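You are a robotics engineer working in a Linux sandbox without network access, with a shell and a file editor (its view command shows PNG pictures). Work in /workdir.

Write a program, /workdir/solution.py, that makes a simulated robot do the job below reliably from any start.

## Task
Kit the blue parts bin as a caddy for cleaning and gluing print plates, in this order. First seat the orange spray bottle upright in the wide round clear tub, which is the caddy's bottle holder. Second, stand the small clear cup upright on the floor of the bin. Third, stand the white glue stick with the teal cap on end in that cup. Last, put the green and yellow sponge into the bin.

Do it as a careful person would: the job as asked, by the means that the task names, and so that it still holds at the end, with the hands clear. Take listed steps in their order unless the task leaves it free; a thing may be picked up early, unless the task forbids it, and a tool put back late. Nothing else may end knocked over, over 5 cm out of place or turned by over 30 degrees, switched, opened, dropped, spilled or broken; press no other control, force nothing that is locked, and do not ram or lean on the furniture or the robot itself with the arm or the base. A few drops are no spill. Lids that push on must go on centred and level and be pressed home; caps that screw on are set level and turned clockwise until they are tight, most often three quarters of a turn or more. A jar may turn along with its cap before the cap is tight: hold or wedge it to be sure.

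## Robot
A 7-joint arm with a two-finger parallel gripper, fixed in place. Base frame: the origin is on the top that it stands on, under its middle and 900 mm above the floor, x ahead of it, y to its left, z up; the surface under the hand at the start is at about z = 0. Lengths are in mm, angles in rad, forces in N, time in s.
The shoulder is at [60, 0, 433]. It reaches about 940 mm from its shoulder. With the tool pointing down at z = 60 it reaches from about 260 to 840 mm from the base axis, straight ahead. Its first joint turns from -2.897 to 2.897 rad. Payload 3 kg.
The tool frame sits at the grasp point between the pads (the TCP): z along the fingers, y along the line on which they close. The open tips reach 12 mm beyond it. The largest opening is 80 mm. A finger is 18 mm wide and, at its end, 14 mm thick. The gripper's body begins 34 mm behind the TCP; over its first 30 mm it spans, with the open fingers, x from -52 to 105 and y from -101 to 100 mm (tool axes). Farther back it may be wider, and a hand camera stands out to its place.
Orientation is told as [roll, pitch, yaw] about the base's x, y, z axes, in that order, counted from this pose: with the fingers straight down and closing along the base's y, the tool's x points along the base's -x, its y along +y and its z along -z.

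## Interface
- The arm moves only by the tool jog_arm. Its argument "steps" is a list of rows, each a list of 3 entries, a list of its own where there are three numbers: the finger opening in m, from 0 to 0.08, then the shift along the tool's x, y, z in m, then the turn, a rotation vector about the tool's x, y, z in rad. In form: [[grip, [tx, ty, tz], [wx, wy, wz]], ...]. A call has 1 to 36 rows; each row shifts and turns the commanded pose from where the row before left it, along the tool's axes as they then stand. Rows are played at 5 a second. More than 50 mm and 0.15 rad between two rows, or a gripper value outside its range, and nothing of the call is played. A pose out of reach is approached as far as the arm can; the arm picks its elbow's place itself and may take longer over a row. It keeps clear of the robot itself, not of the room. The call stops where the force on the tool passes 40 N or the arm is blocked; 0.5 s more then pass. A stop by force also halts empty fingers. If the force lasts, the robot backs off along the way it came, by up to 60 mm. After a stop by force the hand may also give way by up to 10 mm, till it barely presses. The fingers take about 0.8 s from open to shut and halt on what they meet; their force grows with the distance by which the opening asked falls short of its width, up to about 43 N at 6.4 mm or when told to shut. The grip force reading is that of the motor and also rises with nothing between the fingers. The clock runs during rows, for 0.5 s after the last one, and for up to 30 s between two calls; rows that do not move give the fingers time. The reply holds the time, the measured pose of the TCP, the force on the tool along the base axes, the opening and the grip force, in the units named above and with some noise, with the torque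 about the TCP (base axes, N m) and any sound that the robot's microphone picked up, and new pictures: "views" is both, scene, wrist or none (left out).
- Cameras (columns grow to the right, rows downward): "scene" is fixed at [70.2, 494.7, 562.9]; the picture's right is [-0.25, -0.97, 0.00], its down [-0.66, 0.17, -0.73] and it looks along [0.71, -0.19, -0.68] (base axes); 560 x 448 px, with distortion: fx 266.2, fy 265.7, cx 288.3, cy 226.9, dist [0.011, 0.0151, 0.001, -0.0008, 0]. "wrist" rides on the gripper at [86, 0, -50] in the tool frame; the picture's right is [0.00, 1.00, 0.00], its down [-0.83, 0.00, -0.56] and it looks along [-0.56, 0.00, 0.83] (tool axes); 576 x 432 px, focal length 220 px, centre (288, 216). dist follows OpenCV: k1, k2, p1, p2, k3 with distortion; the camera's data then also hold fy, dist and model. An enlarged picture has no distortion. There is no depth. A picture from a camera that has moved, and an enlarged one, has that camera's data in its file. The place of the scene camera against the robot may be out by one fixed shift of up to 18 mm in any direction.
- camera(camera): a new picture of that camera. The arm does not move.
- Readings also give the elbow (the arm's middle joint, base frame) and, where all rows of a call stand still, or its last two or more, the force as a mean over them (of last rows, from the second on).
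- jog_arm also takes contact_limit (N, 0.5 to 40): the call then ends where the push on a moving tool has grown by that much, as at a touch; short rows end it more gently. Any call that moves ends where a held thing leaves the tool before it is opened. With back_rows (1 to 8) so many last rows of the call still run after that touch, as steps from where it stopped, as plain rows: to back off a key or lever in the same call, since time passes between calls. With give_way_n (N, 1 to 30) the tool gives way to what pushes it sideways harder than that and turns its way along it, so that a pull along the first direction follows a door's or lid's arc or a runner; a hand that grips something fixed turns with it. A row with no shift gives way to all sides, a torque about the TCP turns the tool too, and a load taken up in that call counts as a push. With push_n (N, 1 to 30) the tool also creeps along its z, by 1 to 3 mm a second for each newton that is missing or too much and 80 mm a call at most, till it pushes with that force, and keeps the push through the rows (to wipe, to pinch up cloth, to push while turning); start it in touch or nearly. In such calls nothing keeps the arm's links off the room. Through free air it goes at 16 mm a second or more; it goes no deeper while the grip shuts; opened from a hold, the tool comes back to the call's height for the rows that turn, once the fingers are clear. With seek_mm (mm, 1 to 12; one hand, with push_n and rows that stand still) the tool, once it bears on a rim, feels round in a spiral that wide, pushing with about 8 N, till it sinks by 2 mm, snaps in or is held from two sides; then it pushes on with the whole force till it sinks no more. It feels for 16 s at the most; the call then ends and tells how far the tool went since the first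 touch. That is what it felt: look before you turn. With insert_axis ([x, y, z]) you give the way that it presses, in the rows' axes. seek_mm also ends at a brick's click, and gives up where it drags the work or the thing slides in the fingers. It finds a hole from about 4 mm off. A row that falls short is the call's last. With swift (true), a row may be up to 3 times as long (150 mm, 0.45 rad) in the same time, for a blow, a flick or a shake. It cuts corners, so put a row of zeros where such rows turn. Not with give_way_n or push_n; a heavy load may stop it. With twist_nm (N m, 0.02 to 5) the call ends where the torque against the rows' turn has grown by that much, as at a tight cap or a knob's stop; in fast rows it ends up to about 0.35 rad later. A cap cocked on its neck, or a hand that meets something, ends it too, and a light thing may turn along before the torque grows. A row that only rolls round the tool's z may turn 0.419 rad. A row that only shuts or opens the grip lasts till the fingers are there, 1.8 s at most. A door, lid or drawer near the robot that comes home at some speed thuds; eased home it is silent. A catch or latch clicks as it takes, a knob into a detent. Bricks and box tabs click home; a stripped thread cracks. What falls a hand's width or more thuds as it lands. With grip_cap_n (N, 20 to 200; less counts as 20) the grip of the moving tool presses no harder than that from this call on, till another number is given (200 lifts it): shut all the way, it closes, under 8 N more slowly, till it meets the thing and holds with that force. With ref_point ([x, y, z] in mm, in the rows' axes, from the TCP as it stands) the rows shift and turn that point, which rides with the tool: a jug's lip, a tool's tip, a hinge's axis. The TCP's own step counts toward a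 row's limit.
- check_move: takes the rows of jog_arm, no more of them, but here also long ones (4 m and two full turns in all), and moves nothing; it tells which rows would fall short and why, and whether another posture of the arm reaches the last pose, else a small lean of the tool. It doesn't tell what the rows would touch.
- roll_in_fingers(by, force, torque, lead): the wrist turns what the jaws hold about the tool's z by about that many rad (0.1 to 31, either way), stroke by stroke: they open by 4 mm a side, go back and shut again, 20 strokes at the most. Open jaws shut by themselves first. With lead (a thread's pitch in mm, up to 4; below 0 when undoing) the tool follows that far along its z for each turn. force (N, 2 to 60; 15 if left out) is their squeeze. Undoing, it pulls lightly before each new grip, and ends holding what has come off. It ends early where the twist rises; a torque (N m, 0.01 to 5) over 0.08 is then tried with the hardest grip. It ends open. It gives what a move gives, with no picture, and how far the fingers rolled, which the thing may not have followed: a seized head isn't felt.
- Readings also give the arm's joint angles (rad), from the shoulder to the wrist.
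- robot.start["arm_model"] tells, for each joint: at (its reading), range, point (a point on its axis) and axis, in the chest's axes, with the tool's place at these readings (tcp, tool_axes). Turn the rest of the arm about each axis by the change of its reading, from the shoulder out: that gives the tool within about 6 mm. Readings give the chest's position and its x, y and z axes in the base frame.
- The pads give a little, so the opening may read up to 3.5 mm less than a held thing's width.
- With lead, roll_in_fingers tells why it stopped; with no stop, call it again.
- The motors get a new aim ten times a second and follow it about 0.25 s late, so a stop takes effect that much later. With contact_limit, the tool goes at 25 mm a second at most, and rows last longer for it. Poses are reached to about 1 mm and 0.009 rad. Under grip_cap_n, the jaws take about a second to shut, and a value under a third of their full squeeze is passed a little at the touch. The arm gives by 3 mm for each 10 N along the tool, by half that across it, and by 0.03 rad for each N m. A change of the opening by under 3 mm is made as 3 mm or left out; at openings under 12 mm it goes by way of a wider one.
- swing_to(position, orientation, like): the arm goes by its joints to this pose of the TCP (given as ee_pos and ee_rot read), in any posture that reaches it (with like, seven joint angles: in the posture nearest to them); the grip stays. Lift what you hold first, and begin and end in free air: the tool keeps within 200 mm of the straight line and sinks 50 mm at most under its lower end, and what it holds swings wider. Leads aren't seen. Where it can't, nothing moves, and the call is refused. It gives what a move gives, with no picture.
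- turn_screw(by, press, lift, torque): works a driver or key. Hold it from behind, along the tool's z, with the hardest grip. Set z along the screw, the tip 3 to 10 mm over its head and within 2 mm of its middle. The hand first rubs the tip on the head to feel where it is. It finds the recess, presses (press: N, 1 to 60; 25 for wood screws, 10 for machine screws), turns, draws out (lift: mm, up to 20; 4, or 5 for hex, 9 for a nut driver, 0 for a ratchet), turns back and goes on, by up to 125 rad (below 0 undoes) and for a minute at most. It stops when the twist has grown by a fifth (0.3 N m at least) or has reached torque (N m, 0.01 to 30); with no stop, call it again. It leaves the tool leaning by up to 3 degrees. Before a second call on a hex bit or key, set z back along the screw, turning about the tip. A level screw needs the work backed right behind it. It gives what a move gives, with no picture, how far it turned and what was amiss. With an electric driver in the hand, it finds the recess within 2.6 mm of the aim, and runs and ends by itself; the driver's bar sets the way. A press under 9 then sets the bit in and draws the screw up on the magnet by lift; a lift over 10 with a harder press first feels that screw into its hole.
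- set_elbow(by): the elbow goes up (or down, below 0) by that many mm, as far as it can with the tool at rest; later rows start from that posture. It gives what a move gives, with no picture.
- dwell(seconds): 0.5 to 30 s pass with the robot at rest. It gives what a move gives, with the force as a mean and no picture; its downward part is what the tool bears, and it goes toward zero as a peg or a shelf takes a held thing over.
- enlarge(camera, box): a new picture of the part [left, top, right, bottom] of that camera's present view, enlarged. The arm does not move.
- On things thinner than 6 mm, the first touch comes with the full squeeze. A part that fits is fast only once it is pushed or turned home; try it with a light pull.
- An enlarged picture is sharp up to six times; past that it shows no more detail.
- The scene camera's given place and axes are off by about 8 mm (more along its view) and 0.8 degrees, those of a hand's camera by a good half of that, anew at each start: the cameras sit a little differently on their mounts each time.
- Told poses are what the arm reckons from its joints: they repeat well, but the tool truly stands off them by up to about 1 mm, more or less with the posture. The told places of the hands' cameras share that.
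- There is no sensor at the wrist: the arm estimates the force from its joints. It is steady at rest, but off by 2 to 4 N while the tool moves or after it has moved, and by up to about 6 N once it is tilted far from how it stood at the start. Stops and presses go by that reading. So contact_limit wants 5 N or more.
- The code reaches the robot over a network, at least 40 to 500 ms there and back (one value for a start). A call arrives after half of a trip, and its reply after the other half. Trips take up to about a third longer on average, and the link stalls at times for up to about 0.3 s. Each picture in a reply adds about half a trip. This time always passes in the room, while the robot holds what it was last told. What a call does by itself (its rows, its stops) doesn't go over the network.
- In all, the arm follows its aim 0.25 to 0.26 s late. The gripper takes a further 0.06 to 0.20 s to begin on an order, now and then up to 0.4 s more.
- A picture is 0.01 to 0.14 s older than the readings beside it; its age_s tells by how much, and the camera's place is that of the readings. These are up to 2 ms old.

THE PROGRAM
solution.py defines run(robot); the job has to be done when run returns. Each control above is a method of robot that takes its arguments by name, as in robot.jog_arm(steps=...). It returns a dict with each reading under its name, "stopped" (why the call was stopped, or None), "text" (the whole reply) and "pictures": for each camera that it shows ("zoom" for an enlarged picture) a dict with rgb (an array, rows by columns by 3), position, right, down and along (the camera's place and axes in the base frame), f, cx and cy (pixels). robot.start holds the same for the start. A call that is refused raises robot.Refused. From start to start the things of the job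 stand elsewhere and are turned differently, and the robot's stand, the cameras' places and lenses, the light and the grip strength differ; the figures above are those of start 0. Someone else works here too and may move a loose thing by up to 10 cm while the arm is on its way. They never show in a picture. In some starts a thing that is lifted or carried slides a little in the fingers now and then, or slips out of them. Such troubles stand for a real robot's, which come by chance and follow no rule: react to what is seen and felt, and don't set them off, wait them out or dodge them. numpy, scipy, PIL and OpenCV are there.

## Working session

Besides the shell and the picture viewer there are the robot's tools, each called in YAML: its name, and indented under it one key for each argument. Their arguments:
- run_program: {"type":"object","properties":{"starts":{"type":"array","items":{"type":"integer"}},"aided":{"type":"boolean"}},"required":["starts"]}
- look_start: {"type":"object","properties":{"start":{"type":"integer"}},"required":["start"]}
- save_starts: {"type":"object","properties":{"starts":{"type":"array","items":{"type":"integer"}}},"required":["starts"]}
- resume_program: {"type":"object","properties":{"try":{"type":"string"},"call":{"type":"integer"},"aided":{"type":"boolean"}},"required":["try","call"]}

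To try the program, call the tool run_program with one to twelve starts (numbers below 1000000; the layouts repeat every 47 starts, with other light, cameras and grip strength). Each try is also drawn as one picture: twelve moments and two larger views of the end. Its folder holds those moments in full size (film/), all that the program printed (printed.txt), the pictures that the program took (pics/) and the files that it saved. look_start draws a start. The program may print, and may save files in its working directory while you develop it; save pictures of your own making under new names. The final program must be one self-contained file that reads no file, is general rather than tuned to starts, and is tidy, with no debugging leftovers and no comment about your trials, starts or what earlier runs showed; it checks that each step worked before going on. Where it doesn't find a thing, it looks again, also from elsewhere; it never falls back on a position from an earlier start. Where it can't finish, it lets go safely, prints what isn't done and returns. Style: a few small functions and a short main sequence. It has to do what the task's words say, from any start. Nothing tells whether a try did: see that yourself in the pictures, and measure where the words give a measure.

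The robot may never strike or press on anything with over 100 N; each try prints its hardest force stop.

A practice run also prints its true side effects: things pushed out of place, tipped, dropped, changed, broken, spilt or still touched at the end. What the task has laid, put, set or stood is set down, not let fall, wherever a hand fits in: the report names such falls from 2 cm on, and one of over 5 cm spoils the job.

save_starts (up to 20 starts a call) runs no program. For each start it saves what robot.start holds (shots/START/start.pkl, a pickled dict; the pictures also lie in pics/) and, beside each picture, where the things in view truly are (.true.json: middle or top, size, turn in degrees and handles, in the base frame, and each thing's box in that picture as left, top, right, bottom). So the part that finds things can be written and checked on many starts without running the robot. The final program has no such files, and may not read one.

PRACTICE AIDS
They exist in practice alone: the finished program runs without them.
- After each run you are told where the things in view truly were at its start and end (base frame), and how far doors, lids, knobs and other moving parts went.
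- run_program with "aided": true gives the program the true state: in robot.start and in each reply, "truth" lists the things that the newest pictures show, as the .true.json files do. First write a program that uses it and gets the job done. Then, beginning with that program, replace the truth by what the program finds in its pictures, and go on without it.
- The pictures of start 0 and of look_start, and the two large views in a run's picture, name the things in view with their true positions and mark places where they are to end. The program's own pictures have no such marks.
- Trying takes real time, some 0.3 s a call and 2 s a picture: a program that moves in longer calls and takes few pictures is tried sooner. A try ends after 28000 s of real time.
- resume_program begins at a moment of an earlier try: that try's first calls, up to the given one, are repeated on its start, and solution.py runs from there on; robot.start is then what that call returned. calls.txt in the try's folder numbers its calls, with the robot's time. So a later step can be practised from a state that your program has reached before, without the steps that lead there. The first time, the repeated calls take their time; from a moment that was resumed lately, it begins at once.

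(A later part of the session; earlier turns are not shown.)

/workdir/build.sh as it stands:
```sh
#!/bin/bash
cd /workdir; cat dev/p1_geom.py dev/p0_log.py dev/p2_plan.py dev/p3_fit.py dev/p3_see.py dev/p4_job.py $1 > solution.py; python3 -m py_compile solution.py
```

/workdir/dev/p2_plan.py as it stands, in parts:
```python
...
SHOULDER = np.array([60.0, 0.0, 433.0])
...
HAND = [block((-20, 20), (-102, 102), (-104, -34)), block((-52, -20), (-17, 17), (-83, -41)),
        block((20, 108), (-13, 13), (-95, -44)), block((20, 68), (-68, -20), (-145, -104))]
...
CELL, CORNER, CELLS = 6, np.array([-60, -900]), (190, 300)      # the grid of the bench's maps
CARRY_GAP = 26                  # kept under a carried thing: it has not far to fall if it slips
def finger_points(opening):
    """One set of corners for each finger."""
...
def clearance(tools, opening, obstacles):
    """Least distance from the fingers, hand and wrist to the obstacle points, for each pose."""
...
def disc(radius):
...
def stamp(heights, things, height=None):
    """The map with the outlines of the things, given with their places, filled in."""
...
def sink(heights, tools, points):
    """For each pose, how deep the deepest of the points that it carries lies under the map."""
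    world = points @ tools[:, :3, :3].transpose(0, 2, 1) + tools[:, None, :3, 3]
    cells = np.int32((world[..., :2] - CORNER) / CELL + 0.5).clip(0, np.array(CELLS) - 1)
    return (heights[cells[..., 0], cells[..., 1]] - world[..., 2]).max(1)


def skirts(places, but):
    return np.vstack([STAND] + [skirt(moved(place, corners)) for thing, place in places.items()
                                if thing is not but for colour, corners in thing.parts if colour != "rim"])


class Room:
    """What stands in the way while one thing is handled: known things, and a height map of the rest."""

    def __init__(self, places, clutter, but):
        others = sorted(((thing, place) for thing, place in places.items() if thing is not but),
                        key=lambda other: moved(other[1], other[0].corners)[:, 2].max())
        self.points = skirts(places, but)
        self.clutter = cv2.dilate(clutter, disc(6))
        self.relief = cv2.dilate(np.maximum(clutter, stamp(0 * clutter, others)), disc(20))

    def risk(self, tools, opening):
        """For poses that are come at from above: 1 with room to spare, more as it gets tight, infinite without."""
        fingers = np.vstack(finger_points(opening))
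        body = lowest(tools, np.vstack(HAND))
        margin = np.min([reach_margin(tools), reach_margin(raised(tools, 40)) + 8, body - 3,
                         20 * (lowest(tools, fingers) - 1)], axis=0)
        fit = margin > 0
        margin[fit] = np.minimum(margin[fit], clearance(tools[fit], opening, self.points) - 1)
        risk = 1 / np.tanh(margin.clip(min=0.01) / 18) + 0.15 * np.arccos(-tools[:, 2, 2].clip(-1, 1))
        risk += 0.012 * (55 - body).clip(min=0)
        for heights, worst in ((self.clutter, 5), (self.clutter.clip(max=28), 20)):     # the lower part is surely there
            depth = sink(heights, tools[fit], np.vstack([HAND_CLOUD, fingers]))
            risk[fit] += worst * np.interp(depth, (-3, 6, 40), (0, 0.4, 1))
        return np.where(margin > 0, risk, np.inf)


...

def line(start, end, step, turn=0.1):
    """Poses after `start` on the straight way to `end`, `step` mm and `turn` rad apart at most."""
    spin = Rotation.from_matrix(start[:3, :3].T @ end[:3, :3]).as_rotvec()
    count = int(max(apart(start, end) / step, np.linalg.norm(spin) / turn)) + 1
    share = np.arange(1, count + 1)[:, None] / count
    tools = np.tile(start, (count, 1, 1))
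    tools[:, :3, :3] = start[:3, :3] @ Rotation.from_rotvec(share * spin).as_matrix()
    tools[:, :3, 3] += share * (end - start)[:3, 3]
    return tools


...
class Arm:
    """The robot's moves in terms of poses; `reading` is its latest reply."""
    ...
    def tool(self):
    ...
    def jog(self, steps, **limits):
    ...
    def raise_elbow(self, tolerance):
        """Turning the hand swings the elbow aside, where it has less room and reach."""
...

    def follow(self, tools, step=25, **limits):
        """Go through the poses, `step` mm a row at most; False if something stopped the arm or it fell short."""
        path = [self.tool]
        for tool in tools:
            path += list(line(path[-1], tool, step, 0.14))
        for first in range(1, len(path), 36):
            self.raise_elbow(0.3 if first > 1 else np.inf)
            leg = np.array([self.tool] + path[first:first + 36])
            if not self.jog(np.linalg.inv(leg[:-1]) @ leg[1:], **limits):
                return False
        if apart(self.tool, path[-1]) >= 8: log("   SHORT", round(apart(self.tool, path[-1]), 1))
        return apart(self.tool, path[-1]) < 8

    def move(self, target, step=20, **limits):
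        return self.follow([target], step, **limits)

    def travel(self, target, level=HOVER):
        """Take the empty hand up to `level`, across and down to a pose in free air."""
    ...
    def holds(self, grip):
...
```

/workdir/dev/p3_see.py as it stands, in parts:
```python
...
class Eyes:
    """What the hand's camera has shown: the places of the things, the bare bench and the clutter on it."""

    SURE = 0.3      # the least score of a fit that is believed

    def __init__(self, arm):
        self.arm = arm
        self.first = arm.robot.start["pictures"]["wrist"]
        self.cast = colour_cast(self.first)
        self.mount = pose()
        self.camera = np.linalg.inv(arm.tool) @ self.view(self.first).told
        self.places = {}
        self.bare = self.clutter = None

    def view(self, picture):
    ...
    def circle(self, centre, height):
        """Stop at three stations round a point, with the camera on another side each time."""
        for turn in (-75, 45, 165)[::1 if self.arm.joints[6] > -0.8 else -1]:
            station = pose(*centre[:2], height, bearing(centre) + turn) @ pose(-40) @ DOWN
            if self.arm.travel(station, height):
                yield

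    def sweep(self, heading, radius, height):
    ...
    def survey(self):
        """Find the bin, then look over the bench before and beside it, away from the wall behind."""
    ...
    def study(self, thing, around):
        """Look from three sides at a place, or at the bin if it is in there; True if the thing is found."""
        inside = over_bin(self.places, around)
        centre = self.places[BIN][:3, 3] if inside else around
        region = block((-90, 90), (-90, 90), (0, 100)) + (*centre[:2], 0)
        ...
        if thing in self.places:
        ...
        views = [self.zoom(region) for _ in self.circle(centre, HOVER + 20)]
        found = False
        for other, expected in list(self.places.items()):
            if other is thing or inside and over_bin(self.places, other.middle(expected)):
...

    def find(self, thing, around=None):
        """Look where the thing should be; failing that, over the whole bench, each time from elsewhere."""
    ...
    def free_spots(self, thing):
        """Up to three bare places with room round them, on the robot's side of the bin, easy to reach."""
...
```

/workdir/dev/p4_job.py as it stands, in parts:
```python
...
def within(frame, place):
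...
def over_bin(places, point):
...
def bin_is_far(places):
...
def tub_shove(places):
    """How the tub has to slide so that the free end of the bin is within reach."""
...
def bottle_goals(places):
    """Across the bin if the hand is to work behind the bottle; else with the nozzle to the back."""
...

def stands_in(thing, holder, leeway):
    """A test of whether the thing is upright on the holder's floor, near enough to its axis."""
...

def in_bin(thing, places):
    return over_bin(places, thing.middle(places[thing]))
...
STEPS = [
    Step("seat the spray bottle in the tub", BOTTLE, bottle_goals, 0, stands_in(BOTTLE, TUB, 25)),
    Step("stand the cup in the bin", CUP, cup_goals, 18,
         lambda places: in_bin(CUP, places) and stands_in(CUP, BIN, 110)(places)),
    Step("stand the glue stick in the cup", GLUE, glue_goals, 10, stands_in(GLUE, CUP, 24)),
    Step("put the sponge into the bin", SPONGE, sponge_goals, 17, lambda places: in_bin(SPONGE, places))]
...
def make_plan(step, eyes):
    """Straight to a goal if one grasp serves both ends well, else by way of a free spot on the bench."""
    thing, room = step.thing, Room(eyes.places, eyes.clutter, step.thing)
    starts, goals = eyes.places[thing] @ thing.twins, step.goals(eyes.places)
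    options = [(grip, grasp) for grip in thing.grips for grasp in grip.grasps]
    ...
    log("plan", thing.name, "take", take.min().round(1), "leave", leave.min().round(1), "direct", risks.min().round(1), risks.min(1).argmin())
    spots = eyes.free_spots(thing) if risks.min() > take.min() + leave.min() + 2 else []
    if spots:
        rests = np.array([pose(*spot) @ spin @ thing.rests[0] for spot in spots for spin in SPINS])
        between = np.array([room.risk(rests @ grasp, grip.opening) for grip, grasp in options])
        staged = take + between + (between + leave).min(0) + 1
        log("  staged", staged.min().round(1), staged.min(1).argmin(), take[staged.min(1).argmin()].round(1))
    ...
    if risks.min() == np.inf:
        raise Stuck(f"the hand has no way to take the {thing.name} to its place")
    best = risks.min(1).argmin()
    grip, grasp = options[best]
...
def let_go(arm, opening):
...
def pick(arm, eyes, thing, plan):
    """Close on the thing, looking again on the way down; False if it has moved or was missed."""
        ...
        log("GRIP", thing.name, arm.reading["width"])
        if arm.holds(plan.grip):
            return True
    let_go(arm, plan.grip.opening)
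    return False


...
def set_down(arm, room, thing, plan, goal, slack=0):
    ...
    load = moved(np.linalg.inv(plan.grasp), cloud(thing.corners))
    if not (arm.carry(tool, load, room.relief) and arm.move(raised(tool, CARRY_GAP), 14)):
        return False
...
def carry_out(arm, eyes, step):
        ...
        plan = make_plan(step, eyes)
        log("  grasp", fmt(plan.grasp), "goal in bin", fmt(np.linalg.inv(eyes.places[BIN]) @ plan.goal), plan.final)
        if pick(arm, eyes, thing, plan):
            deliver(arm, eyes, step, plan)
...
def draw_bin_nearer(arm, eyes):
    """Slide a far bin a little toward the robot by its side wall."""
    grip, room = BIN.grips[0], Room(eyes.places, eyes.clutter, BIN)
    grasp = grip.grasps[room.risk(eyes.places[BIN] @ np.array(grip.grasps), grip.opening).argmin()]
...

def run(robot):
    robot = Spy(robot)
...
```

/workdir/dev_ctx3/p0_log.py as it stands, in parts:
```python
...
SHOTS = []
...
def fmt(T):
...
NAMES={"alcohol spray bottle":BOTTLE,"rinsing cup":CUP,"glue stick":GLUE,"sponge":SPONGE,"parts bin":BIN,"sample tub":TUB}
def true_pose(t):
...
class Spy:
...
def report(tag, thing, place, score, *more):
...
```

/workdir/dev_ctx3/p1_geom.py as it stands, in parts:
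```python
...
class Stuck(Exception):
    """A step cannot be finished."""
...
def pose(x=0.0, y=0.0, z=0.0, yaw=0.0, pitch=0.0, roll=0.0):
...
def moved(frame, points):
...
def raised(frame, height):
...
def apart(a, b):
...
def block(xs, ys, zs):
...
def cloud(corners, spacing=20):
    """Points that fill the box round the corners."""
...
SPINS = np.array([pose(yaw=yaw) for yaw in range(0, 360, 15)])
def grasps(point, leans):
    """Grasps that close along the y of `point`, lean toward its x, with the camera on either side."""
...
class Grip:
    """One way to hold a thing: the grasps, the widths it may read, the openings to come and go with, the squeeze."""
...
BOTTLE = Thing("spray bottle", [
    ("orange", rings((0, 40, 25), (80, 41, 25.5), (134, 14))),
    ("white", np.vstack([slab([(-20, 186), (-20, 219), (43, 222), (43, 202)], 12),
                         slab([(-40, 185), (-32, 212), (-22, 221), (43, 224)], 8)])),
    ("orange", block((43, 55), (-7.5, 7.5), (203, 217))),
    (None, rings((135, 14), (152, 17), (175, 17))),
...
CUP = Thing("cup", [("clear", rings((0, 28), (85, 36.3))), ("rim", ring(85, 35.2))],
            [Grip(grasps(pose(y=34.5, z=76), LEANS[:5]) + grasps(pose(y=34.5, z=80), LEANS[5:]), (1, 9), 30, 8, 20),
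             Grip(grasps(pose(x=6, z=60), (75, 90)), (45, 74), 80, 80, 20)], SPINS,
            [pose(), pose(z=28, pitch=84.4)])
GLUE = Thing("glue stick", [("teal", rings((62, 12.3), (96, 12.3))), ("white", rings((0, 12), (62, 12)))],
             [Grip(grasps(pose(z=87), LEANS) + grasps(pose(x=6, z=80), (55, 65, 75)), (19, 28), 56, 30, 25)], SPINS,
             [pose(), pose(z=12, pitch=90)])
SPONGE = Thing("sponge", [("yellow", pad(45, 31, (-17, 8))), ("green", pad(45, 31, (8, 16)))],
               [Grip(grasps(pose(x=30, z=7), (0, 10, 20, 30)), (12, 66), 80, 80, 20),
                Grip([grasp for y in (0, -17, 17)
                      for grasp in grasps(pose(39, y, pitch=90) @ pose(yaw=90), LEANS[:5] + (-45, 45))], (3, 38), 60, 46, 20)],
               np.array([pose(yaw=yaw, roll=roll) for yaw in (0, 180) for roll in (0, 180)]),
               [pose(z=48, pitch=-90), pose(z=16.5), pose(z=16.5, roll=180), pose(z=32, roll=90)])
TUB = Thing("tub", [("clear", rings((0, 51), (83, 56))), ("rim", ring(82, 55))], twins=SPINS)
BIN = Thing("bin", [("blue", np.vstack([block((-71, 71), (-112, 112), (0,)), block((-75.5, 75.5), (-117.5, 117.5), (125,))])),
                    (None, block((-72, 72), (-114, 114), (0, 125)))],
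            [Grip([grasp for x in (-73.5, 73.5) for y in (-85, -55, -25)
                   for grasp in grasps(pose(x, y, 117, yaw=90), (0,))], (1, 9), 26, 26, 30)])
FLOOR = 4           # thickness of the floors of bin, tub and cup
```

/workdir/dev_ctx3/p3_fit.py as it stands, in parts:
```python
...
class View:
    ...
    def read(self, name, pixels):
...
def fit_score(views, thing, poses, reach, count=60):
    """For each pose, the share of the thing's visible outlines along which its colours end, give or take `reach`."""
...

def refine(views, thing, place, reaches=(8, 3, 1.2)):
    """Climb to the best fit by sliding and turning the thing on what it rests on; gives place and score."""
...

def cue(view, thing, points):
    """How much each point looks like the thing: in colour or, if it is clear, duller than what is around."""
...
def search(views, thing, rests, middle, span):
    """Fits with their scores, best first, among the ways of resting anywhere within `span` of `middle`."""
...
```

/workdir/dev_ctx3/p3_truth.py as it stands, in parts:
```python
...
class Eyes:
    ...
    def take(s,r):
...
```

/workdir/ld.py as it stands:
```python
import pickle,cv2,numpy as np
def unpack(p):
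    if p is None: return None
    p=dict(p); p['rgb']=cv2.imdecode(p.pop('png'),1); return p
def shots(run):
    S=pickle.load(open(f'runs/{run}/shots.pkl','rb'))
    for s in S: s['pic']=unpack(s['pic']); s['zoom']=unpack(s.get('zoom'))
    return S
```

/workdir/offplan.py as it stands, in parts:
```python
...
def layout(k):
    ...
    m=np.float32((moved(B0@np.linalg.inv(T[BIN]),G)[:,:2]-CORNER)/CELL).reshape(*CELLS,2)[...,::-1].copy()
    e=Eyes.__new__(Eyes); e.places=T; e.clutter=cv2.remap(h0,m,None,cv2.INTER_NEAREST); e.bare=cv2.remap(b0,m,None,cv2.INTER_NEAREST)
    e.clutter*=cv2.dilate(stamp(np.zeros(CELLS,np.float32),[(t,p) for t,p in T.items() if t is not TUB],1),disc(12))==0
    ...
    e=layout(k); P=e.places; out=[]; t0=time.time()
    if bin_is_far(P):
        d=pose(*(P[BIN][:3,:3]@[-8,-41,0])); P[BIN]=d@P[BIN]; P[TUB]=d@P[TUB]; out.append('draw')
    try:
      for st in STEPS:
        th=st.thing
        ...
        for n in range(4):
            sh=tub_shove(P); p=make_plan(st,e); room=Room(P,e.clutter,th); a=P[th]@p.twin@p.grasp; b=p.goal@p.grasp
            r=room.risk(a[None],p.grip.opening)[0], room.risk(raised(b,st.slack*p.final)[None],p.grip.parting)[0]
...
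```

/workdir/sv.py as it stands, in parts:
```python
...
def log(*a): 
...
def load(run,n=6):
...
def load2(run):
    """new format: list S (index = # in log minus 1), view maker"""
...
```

```bash
cd /workdir && cat > t15.py <<'E'
from offplan import *
def clutter_pts(k):
    T={}
    for f in glob.glob(f'shots/{k}/pics/*.true.json'):
        d=json.load(open(f)); d=d if isinstance(d,list) else d.get('things',d)
        for t in d:
            if 'centre' in t and 'size' in t and t['name'] not in NAMES and len(t['size'])==3: T[t['name']]=t
    return T
# gather clutter in bin frame over all layouts
C={}
for k in range(47):
    B=layout(k).places[BIN] if 0 else None
    T={}
    for f in glob.glob(f'shots/{k}/pics/*.true.json'):
        for t in json.load(open(f))['things']:
            if t['name']=='parts bin': B=true_pose(t)
    B=B@pose(yaw=180*(within(B,pose(*SHOULDER))[1]>0))
    for n,t in clutter_pts(k).items():
        if t['centre'][2]<100: C.setdefault(n,[]).append((np.linalg.inv(B)@pose(*t['centre'],t['yaw']),t['size']))
for n,l in C.items(): print(n,len(l),np.mean([p[:3,3] for p,s in l],0).round(),np.ptp([p[:3,3] for p,s in l],axis=0).round(),l[0][1])
for k in map(int,sys.argv[1:]):
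    e=layout(k); P=e.places; B=P[BIN]
    for st in STEPS[:3]: P[st.thing]=st.goals(P)[0]
    p=make_plan(STEPS[3],e); a=P[SPONGE]@p.twin@p.grasp
    res={}
    for n,l in C.items():
        pl,s=l[0]; s=np.array(s)/2
        pts=moved(B@pl,cloud(block((-s[0],s[0]),(-s[1],s[1]),(-s[2],s[2])),5))
        res[n]=clearance(a[None],p.grip.opening,pts)[0]
    n=min(res,key=res.get); print(k,within(B,P[SPONGE])[:2].round(),n,res[n].round(1),flush=True)
E
python3 t15.py 0 1 3 6 7 8 11 12 13 15 16 19 20 21 22 24 27 29 31 35 40 2>&1
```

```text
chick figurine 12 [-128.  -70.   20.] [1. 1. 0.] [31.0, 38.0, 39.0]
fox figurine 10 [-133.  -21.   25.] [1. 1. 0.] [35.0, 41.0, 50.0]
kitchen scale 13 [ -25. -460.    9.] [0. 1. 0.] [170.0, 220.0, 18.0]
plastic scraper 23 [ -75. -338.    6.] [0. 0. 0.] [42.0, 140.0, 12.0]
squirrel figurine 16 [  48. -334.   28.] [1. 1. 0.] [26.0, 46.0, 55.0]
cracked print 4 [ -59. -587.   15.] [79.  0.  3.] [33.0, 30.0, 28.0]
sanding block 26 [ -80. -270.   15.] [1. 1. 0.] [110.0, 62.0, 30.0]
toy sailboat 4 [  37. -585.   24.] [0. 0. 0.] [32.0, 61.0, 47.0]
printed box lid 16 [  30. -200.   11.] [1. 1. 0.] [110.0, 80.0, 22.0]
filament spool 2 [ 220. -470.   34.] [0. 0. 0.] [194.0, 194.0, 68.0]
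scrap tin 6 [ 145. -160.   30.] [1. 1. 0.] [90.0, 88.0, 60.0]
plastic mug 3 [ 244. -239.   55.] [0. 1. 0.] [121.0, 82.0, 110.0]
print offcut 5 [ 141. -159.    9.] [19.  7.  0.] [30.0, 14.0, 10.0]
penguin figurine 5 [-131.   39.   27.] [1. 1. 0.] [40.0, 34.0, 54.0]
gnome figurine 4 [-128.   95.   37.] [1. 1. 0.] [34.0, 31.0, 74.0]
owl figurine 1 [-132.  150.   30.] [0. 0. 0.] [37.0, 35.0, 60.0]
0 [-113. -173.] sanding block 8.7
1 [-161. -163.] chick figurine 12.6
Traceback (most recent call last):
  File "/workdir/t15.py", line 24, in <module>
    p=make_plan(STEPS[3],e); a=P[SPONGE]@p.twin@p.grasp
  File "<string>", line 952, in make_plan
sv.Stuck: the hand has no way to take the sponge to its place
```

```bash
cd /workdir && python3 - <<'E'
s=open('t15.py').read()
s=s.replace("    for st in STEPS[:3]: P[st.thing]=st.goals(P)[0]","""    if bin_is_far(P):
        d=pose(*(P[BIN][:3,:3]@[-8,-41,0])); P[BIN]=d@P[BIN]; P[TUB]=d@P[TUB]
    sh=tub_shove(P); P[BOTTLE]=bottle_goals(P)[0]; P[TUB]=pose(*sh)@P[TUB]
    for st in STEPS[1:3]: P[st.thing]=st.goals(P)[0]""").replace("for n,l in C.items(): print(n,len(l)","if 0: print(n,len(l)")
s=s.replace("res[n].round(1),flush","res[n].round(1),'hard',clearance(a[None],p.grip.opening,skirts(P,SPONGE)).round(1),flush")
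open('t15.py','w').write(s)
E
(python3 t15.py 3 6 7 8 11 12 13 15 16 19 20 21 > o1.txt 2>&1 & python3 t15.py 22 24 26 27 29 31 35 37 40 41 43 44 > o2.txt 2>&1; wait); cat o1.txt o2.txt
```

```text
3 [-150. -171.] sanding block 21.4 hard [54.3]
6 [-150. -162.] sanding block 27.7 hard [70.4]
7 [ -88. -178.] sanding block -4.0 hard [37.2]
8 [-100. -161.] sanding block 28.6 hard [23.3]
11 [-201. -281.] sanding block 4.3 hard [156.6]
12 [-100. -160.] printed box lid 29.3 hard [23.9]
13 [-100. -161.] sanding block 28.6 hard [23.3]
15 [-100. -159.] sanding block 2.5 hard [3.6]
16 [-100. -159.] printed box lid 29.1 hard [22.1]
19 [-100. -161.] printed box lid 28.8 hard [23.3]
20 [ -77. -177.] sanding block -3.5 hard [29.1]
21 [-100. -160.] printed box lid 29.3 hard [23.9]
22 [-206. -281.] plastic scraper 18.1 hard [45.4]
24 [-149. -161.] chick figurine -1.0 hard [9.9]
26 [-100. -160.] printed box lid 29.3 hard [23.1]
27 [-100. -160.] sanding block 2.5 hard [4.2]
29 [-125. -176.] sanding block -2.3 hard [23.8]
31 [-100. -161.] sanding block 28.6 hard [23.3]
35 [-100. -159.] printed box lid 29.1 hard [22.1]
37 [-100. -160.] printed box lid 29.3 hard [23.9]
40 [-100. -161.] sanding block 28.6 hard [23.3]
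41 [-100. -160.] printed box lid 29.3 hard [23.9]
43 [-100. -160.] printed box lid 29.5 hard [23.1]
44 [-100. -161.] sanding block 28.6 hard [23.3]
```

```bash
cd /workdir && cat > ed.py <<'E'
def sub(f,a,b):
    s=open(f).read(); assert s.count(a)==1,(f,a,s.count(a)); open(f,'w').write(s.replace(a,b))
def between(f,a,b,new):
    s=open(f).read(); i=s.index(a); j=s.index(b,i); open(f,'w').write(s[:i]+new+s[j:])
G,P,F,S,J=('dev/'+n+'.py' for n in ('p1_geom','p2_plan','p3_fit','p3_see','p4_job'))
E
python3 - <<'E'
from ed import *
sub(G,"(0, 10, 20, 30)), (12, 66), 80, 80, 20)","(0, 10, 20, 30)), (12, 66), 70, 80, 20)")
between(P,"    cells = np.int32((world","def skirts",'''    cells = ((world[..., :2] - CORNER) / CELL).transpose(2, 0, 1)
    return (map_coordinates(heights, cells, order=1, mode="nearest") - world[..., 2]).max(1)


''')
sub(P,"self.clutter = cv2.dilate(clutter, disc(6))","self.clutter = cv2.dilate(clutter, disc(6))\n        self.clutter_feet = cv2.GaussianBlur(self.clutter.clip(max=28), (0, 0), 1.2)")
sub(P,"(self.clutter.clip(max=28), 20)):     # the lower part is surely there","(self.clutter_feet, 20)):")
sub(P,"np.interp(depth, (-3, 6, 40), (0, 0.4, 1))","np.interp(depth, (-6, 15, 50), (0, 0.6, 1))")
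E
(python3 t15.py $(seq 0 23) > o1.txt 2>&1 & python3 t15.py $(seq 24 46) > o2.txt 2>&1; wait); cat o1.txt o2.txt | awk '{ if ($(NF-2)<16 || $NF ~ /\[[0-9]\./) print }'
```

```text
0 [-113. -173.] sanding block 13.7 hard [42.7]
1 [-161. -163.] fox figurine 15.4 hard [43.1]
4 [-139. -148.] fox figurine 11.1 hard [44.2]
7 [ -88. -178.] sanding block 0.4 hard [37.2]
15 [-100. -159.] sanding block 2.5 hard [3.6]
20 [ -77. -177.] sanding block -0.1 hard [29.1]
24 [-149. -161.] chick figurine 4.0 hard [9.9]
27 [-100. -160.] sanding block 2.5 hard [4.2]
29 [-125. -176.] sanding block 2.7 hard [23.8]
```

```bash
cd /workdir && cat > t16.py <<'E'
from offplan import *
ims=[]
for k in (7,20,29,15,27,24):
    e=layout(k); P=e.places; B=P[BIN]
    if bin_is_far(P):
        d=pose(*(P[BIN][:3,:3]@[-8,-41,0])); P[BIN]=d@P[BIN]; P[TUB]=d@P[TUB]
    sh=tub_shove(P); P[BOTTLE]=bottle_goals(P)[0]; P[TUB]=pose(*sh)@P[TUB]
    for st in STEPS[1:3]: P[st.thing]=st.goals(P)[0]
    p=make_plan(STEPS[3],e); a=P[SPONGE]@p.twin@p.grasp; I=np.linalg.inv(B)
    im=np.full((500,600,3),255,np.uint8); px=lambda q:np.int32((q[:,:2]*(2,-2)+(480,-120)))
    def poly(q,c): cv2.polylines(im,[cv2.convexHull(px(q))],True,c,1)
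    poly(block((-135,-25),(-301,-239),(0,)),(0,100,200)); poly(block((-25,85),(-240,-160),(0,)),(99,99,99)); poly(block((-145,-112),(-88,-52),(0,)),(0,200,0))
    poly(moved(I@P[BIN],BIN.corners),(255,0,0)); poly(moved(I@P[SPONGE],SPONGE.corners),(0,160,0))
    for f in finger_points(p.grip.opening): poly(moved(I@a,f[:8]),(0,0,0))
    for f in HAND: poly(moved(I@a,f),(200,0,200))
    cv2.putText(im,f"{k} lean {np.degrees(np.arccos(-a[2,2].clip(-1,1))):.0f}",(5,20),0,.7,(0,0,0)); ims.append(im)
cv2.imwrite('m.png',np.vstack([np.hstack(ims[:3]),np.hstack(ims[3:])]))
E
python3 t16.py
```

```text
(no output)
```

View /workdir/m.png

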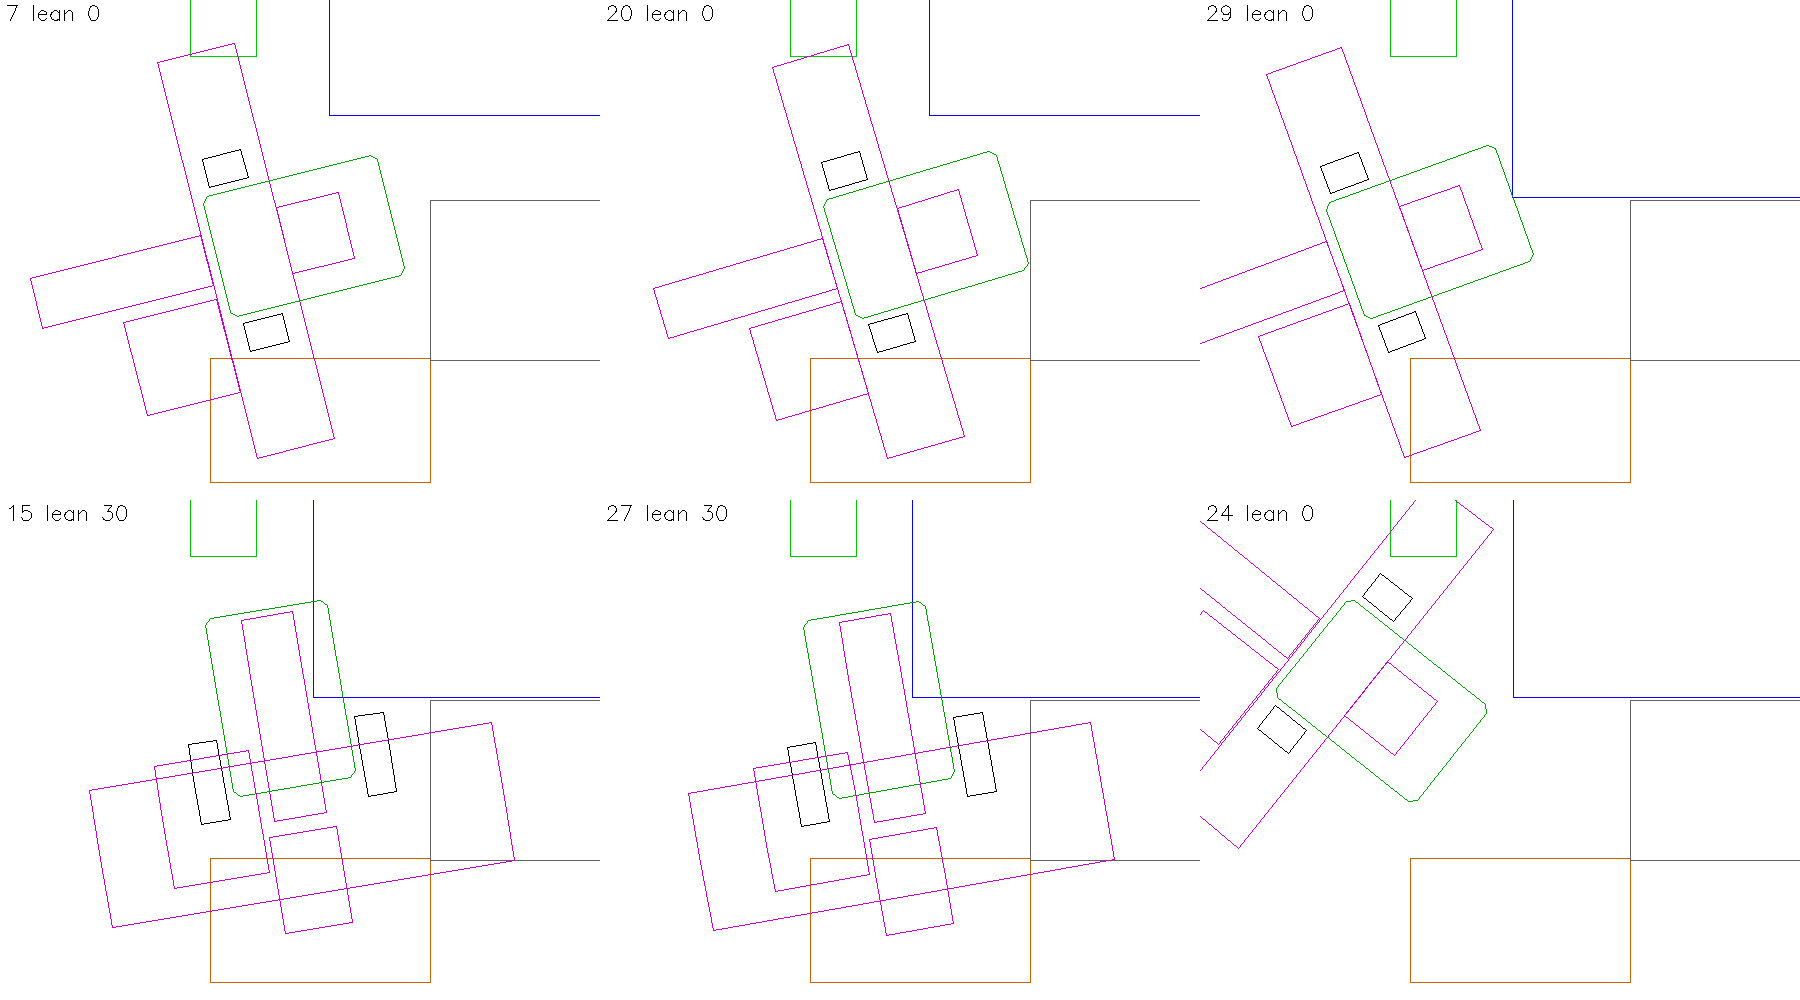

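```bash
cd /workdir && python3 - <<'E'
from ed import *
# more grasps for a flat sponge in a tight place
sub(G,"[Grip(grasps(pose(x=30, z=7), (0, 10, 20, 30)), (12, 66), 70, 80, 20),",
      "[Grip(grasps(pose(x=30, z=7), (0, 10, 20, 30)) + grasps(pose(x=8, z=7), (0, 25, -25)), (12, 66), 70, 80, 20),")
between(P,"class Room:","    def risk(",'''class Room:
    """What stands in the way while one thing is handled: known things, and a height map of the rest."""

    def __init__(self, eyes, but):
        others = sorted(((thing, place) for thing, place in eyes.places.items() if thing is not but),
                        key=lambda other: moved(other[1], other[0].corners)[:, 2].max())
        self.points = skirts(eyes.places, but)
        self.snags = np.reshape(eyes.snags, (-1, 3))
        self.clutter = cv2.dilate(eyes.clutter, disc(6))
        self.clutter_feet = cv2.GaussianBlur(self.clutter.clip(max=28), (0, 0), 1.2)
        self.relief = cv2.dilate(np.maximum(eyes.clutter, stamp(0 * eyes.clutter, others)), disc(20))

''')
sub(P,"        return np.where(margin > 0, risk, np.inf)","        risk[fit] += 15 * (clearance(tools[fit], opening, self.snags) < 0)\n        return np.where(margin > 0, risk, np.inf)")
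between(F,"def refine(","def cue(",'''def refine(views, thing, place, reaches=(8, 3, 1.2), tilting=False):
    """Climb to the best fit by sliding and turning the thing, or also tilting it; gives place and score."""
    lever = np.ptp(moved(place, thing.corners)[:, :2], axis=0).max() / 2 * np.pi / 180
    for reach in reaches:
        for stride in (reach / 2, reach / 5):
            strides = stride * block((0, -1, 1), (0, -1, 1), (0, -1, 1))
            shifts = np.array([pose(x, y, yaw=turn / lever) for x, y, turn in strides]
                              + [pose(z=z, pitch=a / lever, roll=b / lever) for z, a, b in strides if tilting])
            for _ in range(8):
                middle = pose(*thing.middle(place))
                trials = middle @ shifts @ np.linalg.inv(middle) @ place
                scores = fit_score(views, thing, trials, reach)
                if scores.max() < scores[0] + 1e-4:
                    break
                place = trials[scores.argmax()]
    return place, fit_score(views, thing, place[None], 2.5)[0]


''')
sub(S,"    SURE = 0.3      # the least score of a fit that is believed\n","    SURE, PLAIN = 0.3, 0.45     # scores from which a fit is believed, and no better one is looked for\n")
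sub(S,"        self.bare = self.clutter = None\n","        self.snags = []         # where the fingers have met something unseen\n        self.bare = self.clutter = None\n")
between(S,"        found = False\n        for other, expected","    def find(self",'''        place, score = None, 0
        for other, expected in list(self.places.items()):
            if other is thing or inside and over_bin(self.places, other.middle(expected)):
                fit = refine(views, other, expected)
                report("study", other, *fit)
                if other is thing:
                    place, score = fit
                elif fit[1] > self.SURE:
                    self.places[other] = fit[0]
        if score < self.PLAIN:
            fits = search(views, thing, [raised(rest, FLOOR * inside) for rest in thing.rests], centre, 130)
            for start, tilting in [(fits[0][0], False)] + [(fit[0], True) for fit in fits[:3] if thing.grips]:
                fit = refine(views, thing, start, (14, 8, 3, 1.2) if tilting else (3, 1.2), tilting)
                report("tilted" if tilting else "near by", thing, *fit)
                if fit[1] > score + 0.04 + 0.06 * tilting:
                    place, score = fit
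        if score > self.SURE:
            self.places[thing] = place
        return score > self.SURE

''')
between(J,"def stands_in(","def in_bin(",'''def stands_in(thing, holder, leeway, lean):
    """A test of whether the thing stands on the holder's floor, near enough to its axis and to upright."""
    def test(places):
        x, y, z = within(places[holder], places[thing])
        return np.hypot(x, y) < leeway and z < 15 and places[thing][2, 2] > np.cos(np.radians(lean))
    return test


''')
sub(J,"stands_in(BOTTLE, TUB, 25)","stands_in(BOTTLE, TUB, 25, 10)")
sub(J,"stands_in(CUP, BIN, 110)","stands_in(CUP, BIN, 110, 10)")
sub(J,"stands_in(GLUE, CUP, 24)","stands_in(GLUE, CUP, 24, 28)")
sub(J,'''    """Straight to a goal if one grasp serves both ends well, else by way of a free spot on the bench."""
    thing, room = step.thing, Room(eyes.places, eyes.clutter, step.thing)''','''    """Straight to a goal if one grasp serves both ends well, else to a free spot on the bench; or None."""
    thing, room = step.thing, Room(eyes, step.thing)''')
sub(J,'''        rests = np.array([pose(*spot) @ spin @ thing.rests[0] for spot in spots for spin in SPINS])
''','''        present = max(thing.rests, key=lambda rest: rest[2, :3] @ eyes.places[thing][2, :3])
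        ways = [thing.rests[0]] + [present] * (present is not thing.rests[0])
        rests = np.array([pose(*spot) @ spin @ way for spot in spots for spin in SPINS for way in ways])
''')
sub(J,"staged = take + between + (between + leave).min(0) + 1","staged = take + between + (between + leave).min(0).clip(max=leave.min() + 12) + 1")
sub(J,"spots = eyes.free_spots(thing) if risks.min() > take.min() + leave.min() + 2 else []","spots = eyes.free_spots(thing) if risks.min() > take.min() + leave.min() + 2 else []")
sub(J,'''        raise Stuck(f"the hand has no way to take the {thing.name} to its place")
''','''        return None
''')
sub(J,'''        if arm.holds(plan.grip):
            return True
    let_go(arm, plan.grip.opening)''','''        if arm.holds(plan.grip):
            return True
    else:
        eyes.snags += list(moved(arm.tool, block((0,), (-arm.opening / 2 - 7, arm.opening / 2 + 7), (12,))))
    let_go(arm, plan.grip.opening)''')
sub(J,"arm.move(raised(tool, CARRY_GAP), 14)):","arm.move(raised(tool, CARRY_GAP + short), 10, contact_limit=14)):")
sub(J,"    thing, room = step.thing, Room(eyes.places, eyes.clutter, step.thing)\n    origin","    thing, room = step.thing, Room(eyes, step.thing)\n    origin")
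sub(J,"Room(eyes.places, eyes.clutter, BIN)","Room(eyes, BIN)")
sub(J,'''        log("  grasp", fmt(plan.grasp), "goal in bin", fmt(np.linalg.inv(eyes.places[BIN]) @ plan.goal), plan.final)
        if pick(arm, eyes, thing, plan):''','''        if plan: log("  grasp", fmt(plan.grasp), "goal in bin", fmt(np.linalg.inv(eyes.places[BIN]) @ plan.goal), plan.final)
        if plan and pick(arm, eyes, thing, plan):''')
E
sed -i 's/Room(P,e.clutter,th)/Room(e,th)/; s/e.places=T;/e.places=T; e.snags=[];/' offplan.py
cat > t12.py <<'E'
from sv import *
S,V=load2('012_start22')
views=[V(i) for i in (60,61,62)]
t0=time.time(); fits=search(views,SPONGE,SPONGE.rests,(468,166),130); print(time.time()-t0)
for f in fits[:3]:
    t0=time.time(); p,s=refine(views,SPONGE,f[0],(14,8,3,1.2),True); print(fmt(f[0]),round(f[1],2),'->',fmt(p),round(s,2),time.time()-t0)
print(S[62]['truth']['sponge'])
E
python3 t12.py; python3 offplan.py 7 20 22 29 30
```

```text
1.025437831878662
[469.4, 170.4, 16.5] rpy[0.0, 0.0, 65.9] 0.32 -> [468.3, 165.9, 34.5] rpy[11.0, 18.4, 71.3] 0.65 0.18583035469055176
[469.4, 170.4, 16.5] rpy[0.0, 0.0, -114.1] 0.32 -> [468.3, 165.9, 34.5] rpy[-11.0, -18.4, -108.7] 0.65 0.1938457489013672
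[469.7, 170.4, 16.5] rpy[0.0, 0.0, 66.5] 0.32 -> [467.9, 165.6, 35.1] rpy[13.0, 18.6, 71.7] 0.65 0.24420642852783203
{'name': 'sponge', 'centre': [468.0, 166.0, 32.0], 'corners': [[477.0, 111.0, 31.0], [513.0, 197.0, 25.0], [459.0, 220.0, 34.0], [423.0, 134.0, 40.0]], 'top_z': 65.0}
7 spr 1.0/1.0 L0 cup 1.0/3.1 L0 glu 1.2/3.5 L10 !-25 spo 17.2/1.8 L0 > 1.0/3.1 L0 [10s]
20 spr 1.0/1.0 L0 cup 1.0/4.3 L5 glu 1.1/3.6 L18 spo 17.2/1.8 L0 > 1.0/3.1 L0 [6s]
22 spr 1.0/1.0 L0 cup 1.1/3.1 L0 glu 1.0/3.3 L0 spo 8.1/1.8 L0 > 1.0/3.1 L0 [14s]
29 draw spr 1.1/1.1 L18 cup 1.0/3.1 L0 glu 1.1/3.5 L0 spo 17.0/1.8 L0 > 1.0/5.0 L0 [7s]
30 draw spr 7.4/1.2 L60 > 1.1/1.1 L18 cup 1.0/3.1 L0 glu 1.1/3.5 L5 !-9 spo 4.6/1.6 L10 > 1.0/5.0 L0 [8s]
```

```bash
cd /workdir && python3 - <<'E'
from ed import *
between(P,"    def follow(self","    def move(self",'''    def follow(self, tools, step=25, **limits):
        """Go through the poses, `step` mm a row at most; False if something stopped the arm or it fell short."""
        path = np.vstack([line(start, end, step) for start, end in zip([self.tool, *tools], tools)])
        for first in range(0, len(path), 32):
            self.raise_elbow(0.3 if first else np.inf)
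            leg = np.vstack([self.tool[None], line(self.tool, path[first], step), path[first + 1:first + 32]])
            if len(leg) > 37 or not self.jog(np.linalg.inv(leg[:-1]) @ leg[1:], **limits):
                return False
        if apart(self.tool, path[-1]) >= 8: log("   SHORT", round(apart(self.tool, path[-1]), 1))
        return apart(self.tool, path[-1]) < 8

''')
sub(P,'''def line(start, end, step, turn=0.1):
    """Poses after `start` on the straight way to `end`, `step` mm and `turn` rad apart at most."""''','''def line(start, end, step):
    """Poses after `start` on the straight way to `end`, a row's turn and `step` mm apart at most."""''')
sub(P,"np.linalg.norm(spin) / turn)","np.linalg.norm(spin) / 0.14)")
sub(S,'''            if self.arm.travel(station, height):
                yield
''','''            self.arm.travel(station, height)
            yield
''')
s=open(J).read(); i=s.index("def run(robot):")
open(J,'w').write(s[:i]+'''def empty_hand(arm):
    """Lower whatever is held till it touches, and let go."""
    if arm.opening == 0:
        arm.move(raised(arm.tool, -arm.tool[2, 3]), 10, contact_limit=8)
        let_go(arm, 46)


def run(robot):
    robot = Spy(robot)
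    arm = Arm(robot)
    eyes = Eyes(arm)
    finished = []
    try:
        eyes.survey()
        eyes.find(TUB, around=eyes.places[BIN][:3, 3])
        if bin_is_far(eyes.places):
            draw_bin_nearer(arm, eyes)
        for step in STEPS:
            carry_out(arm, eyes, step)
            finished.append(step)
        for t, p in eyes.places.items(): log("END", t.name, fmt(np.linalg.inv(eyes.places[BIN]) @ p))
    except (Stuck, robot.Refused) as why:
        empty_hand(arm)
        print("Stopped:", why)
    finally: pickle.dump(SHOTS, open("shots.pkl", "wb"))
    for step in STEPS:
        if step not in finished or not step.done(eyes.places):
            print("Not done:", step.words)
''')
E
./build.sh
```

```text
(no output)
```

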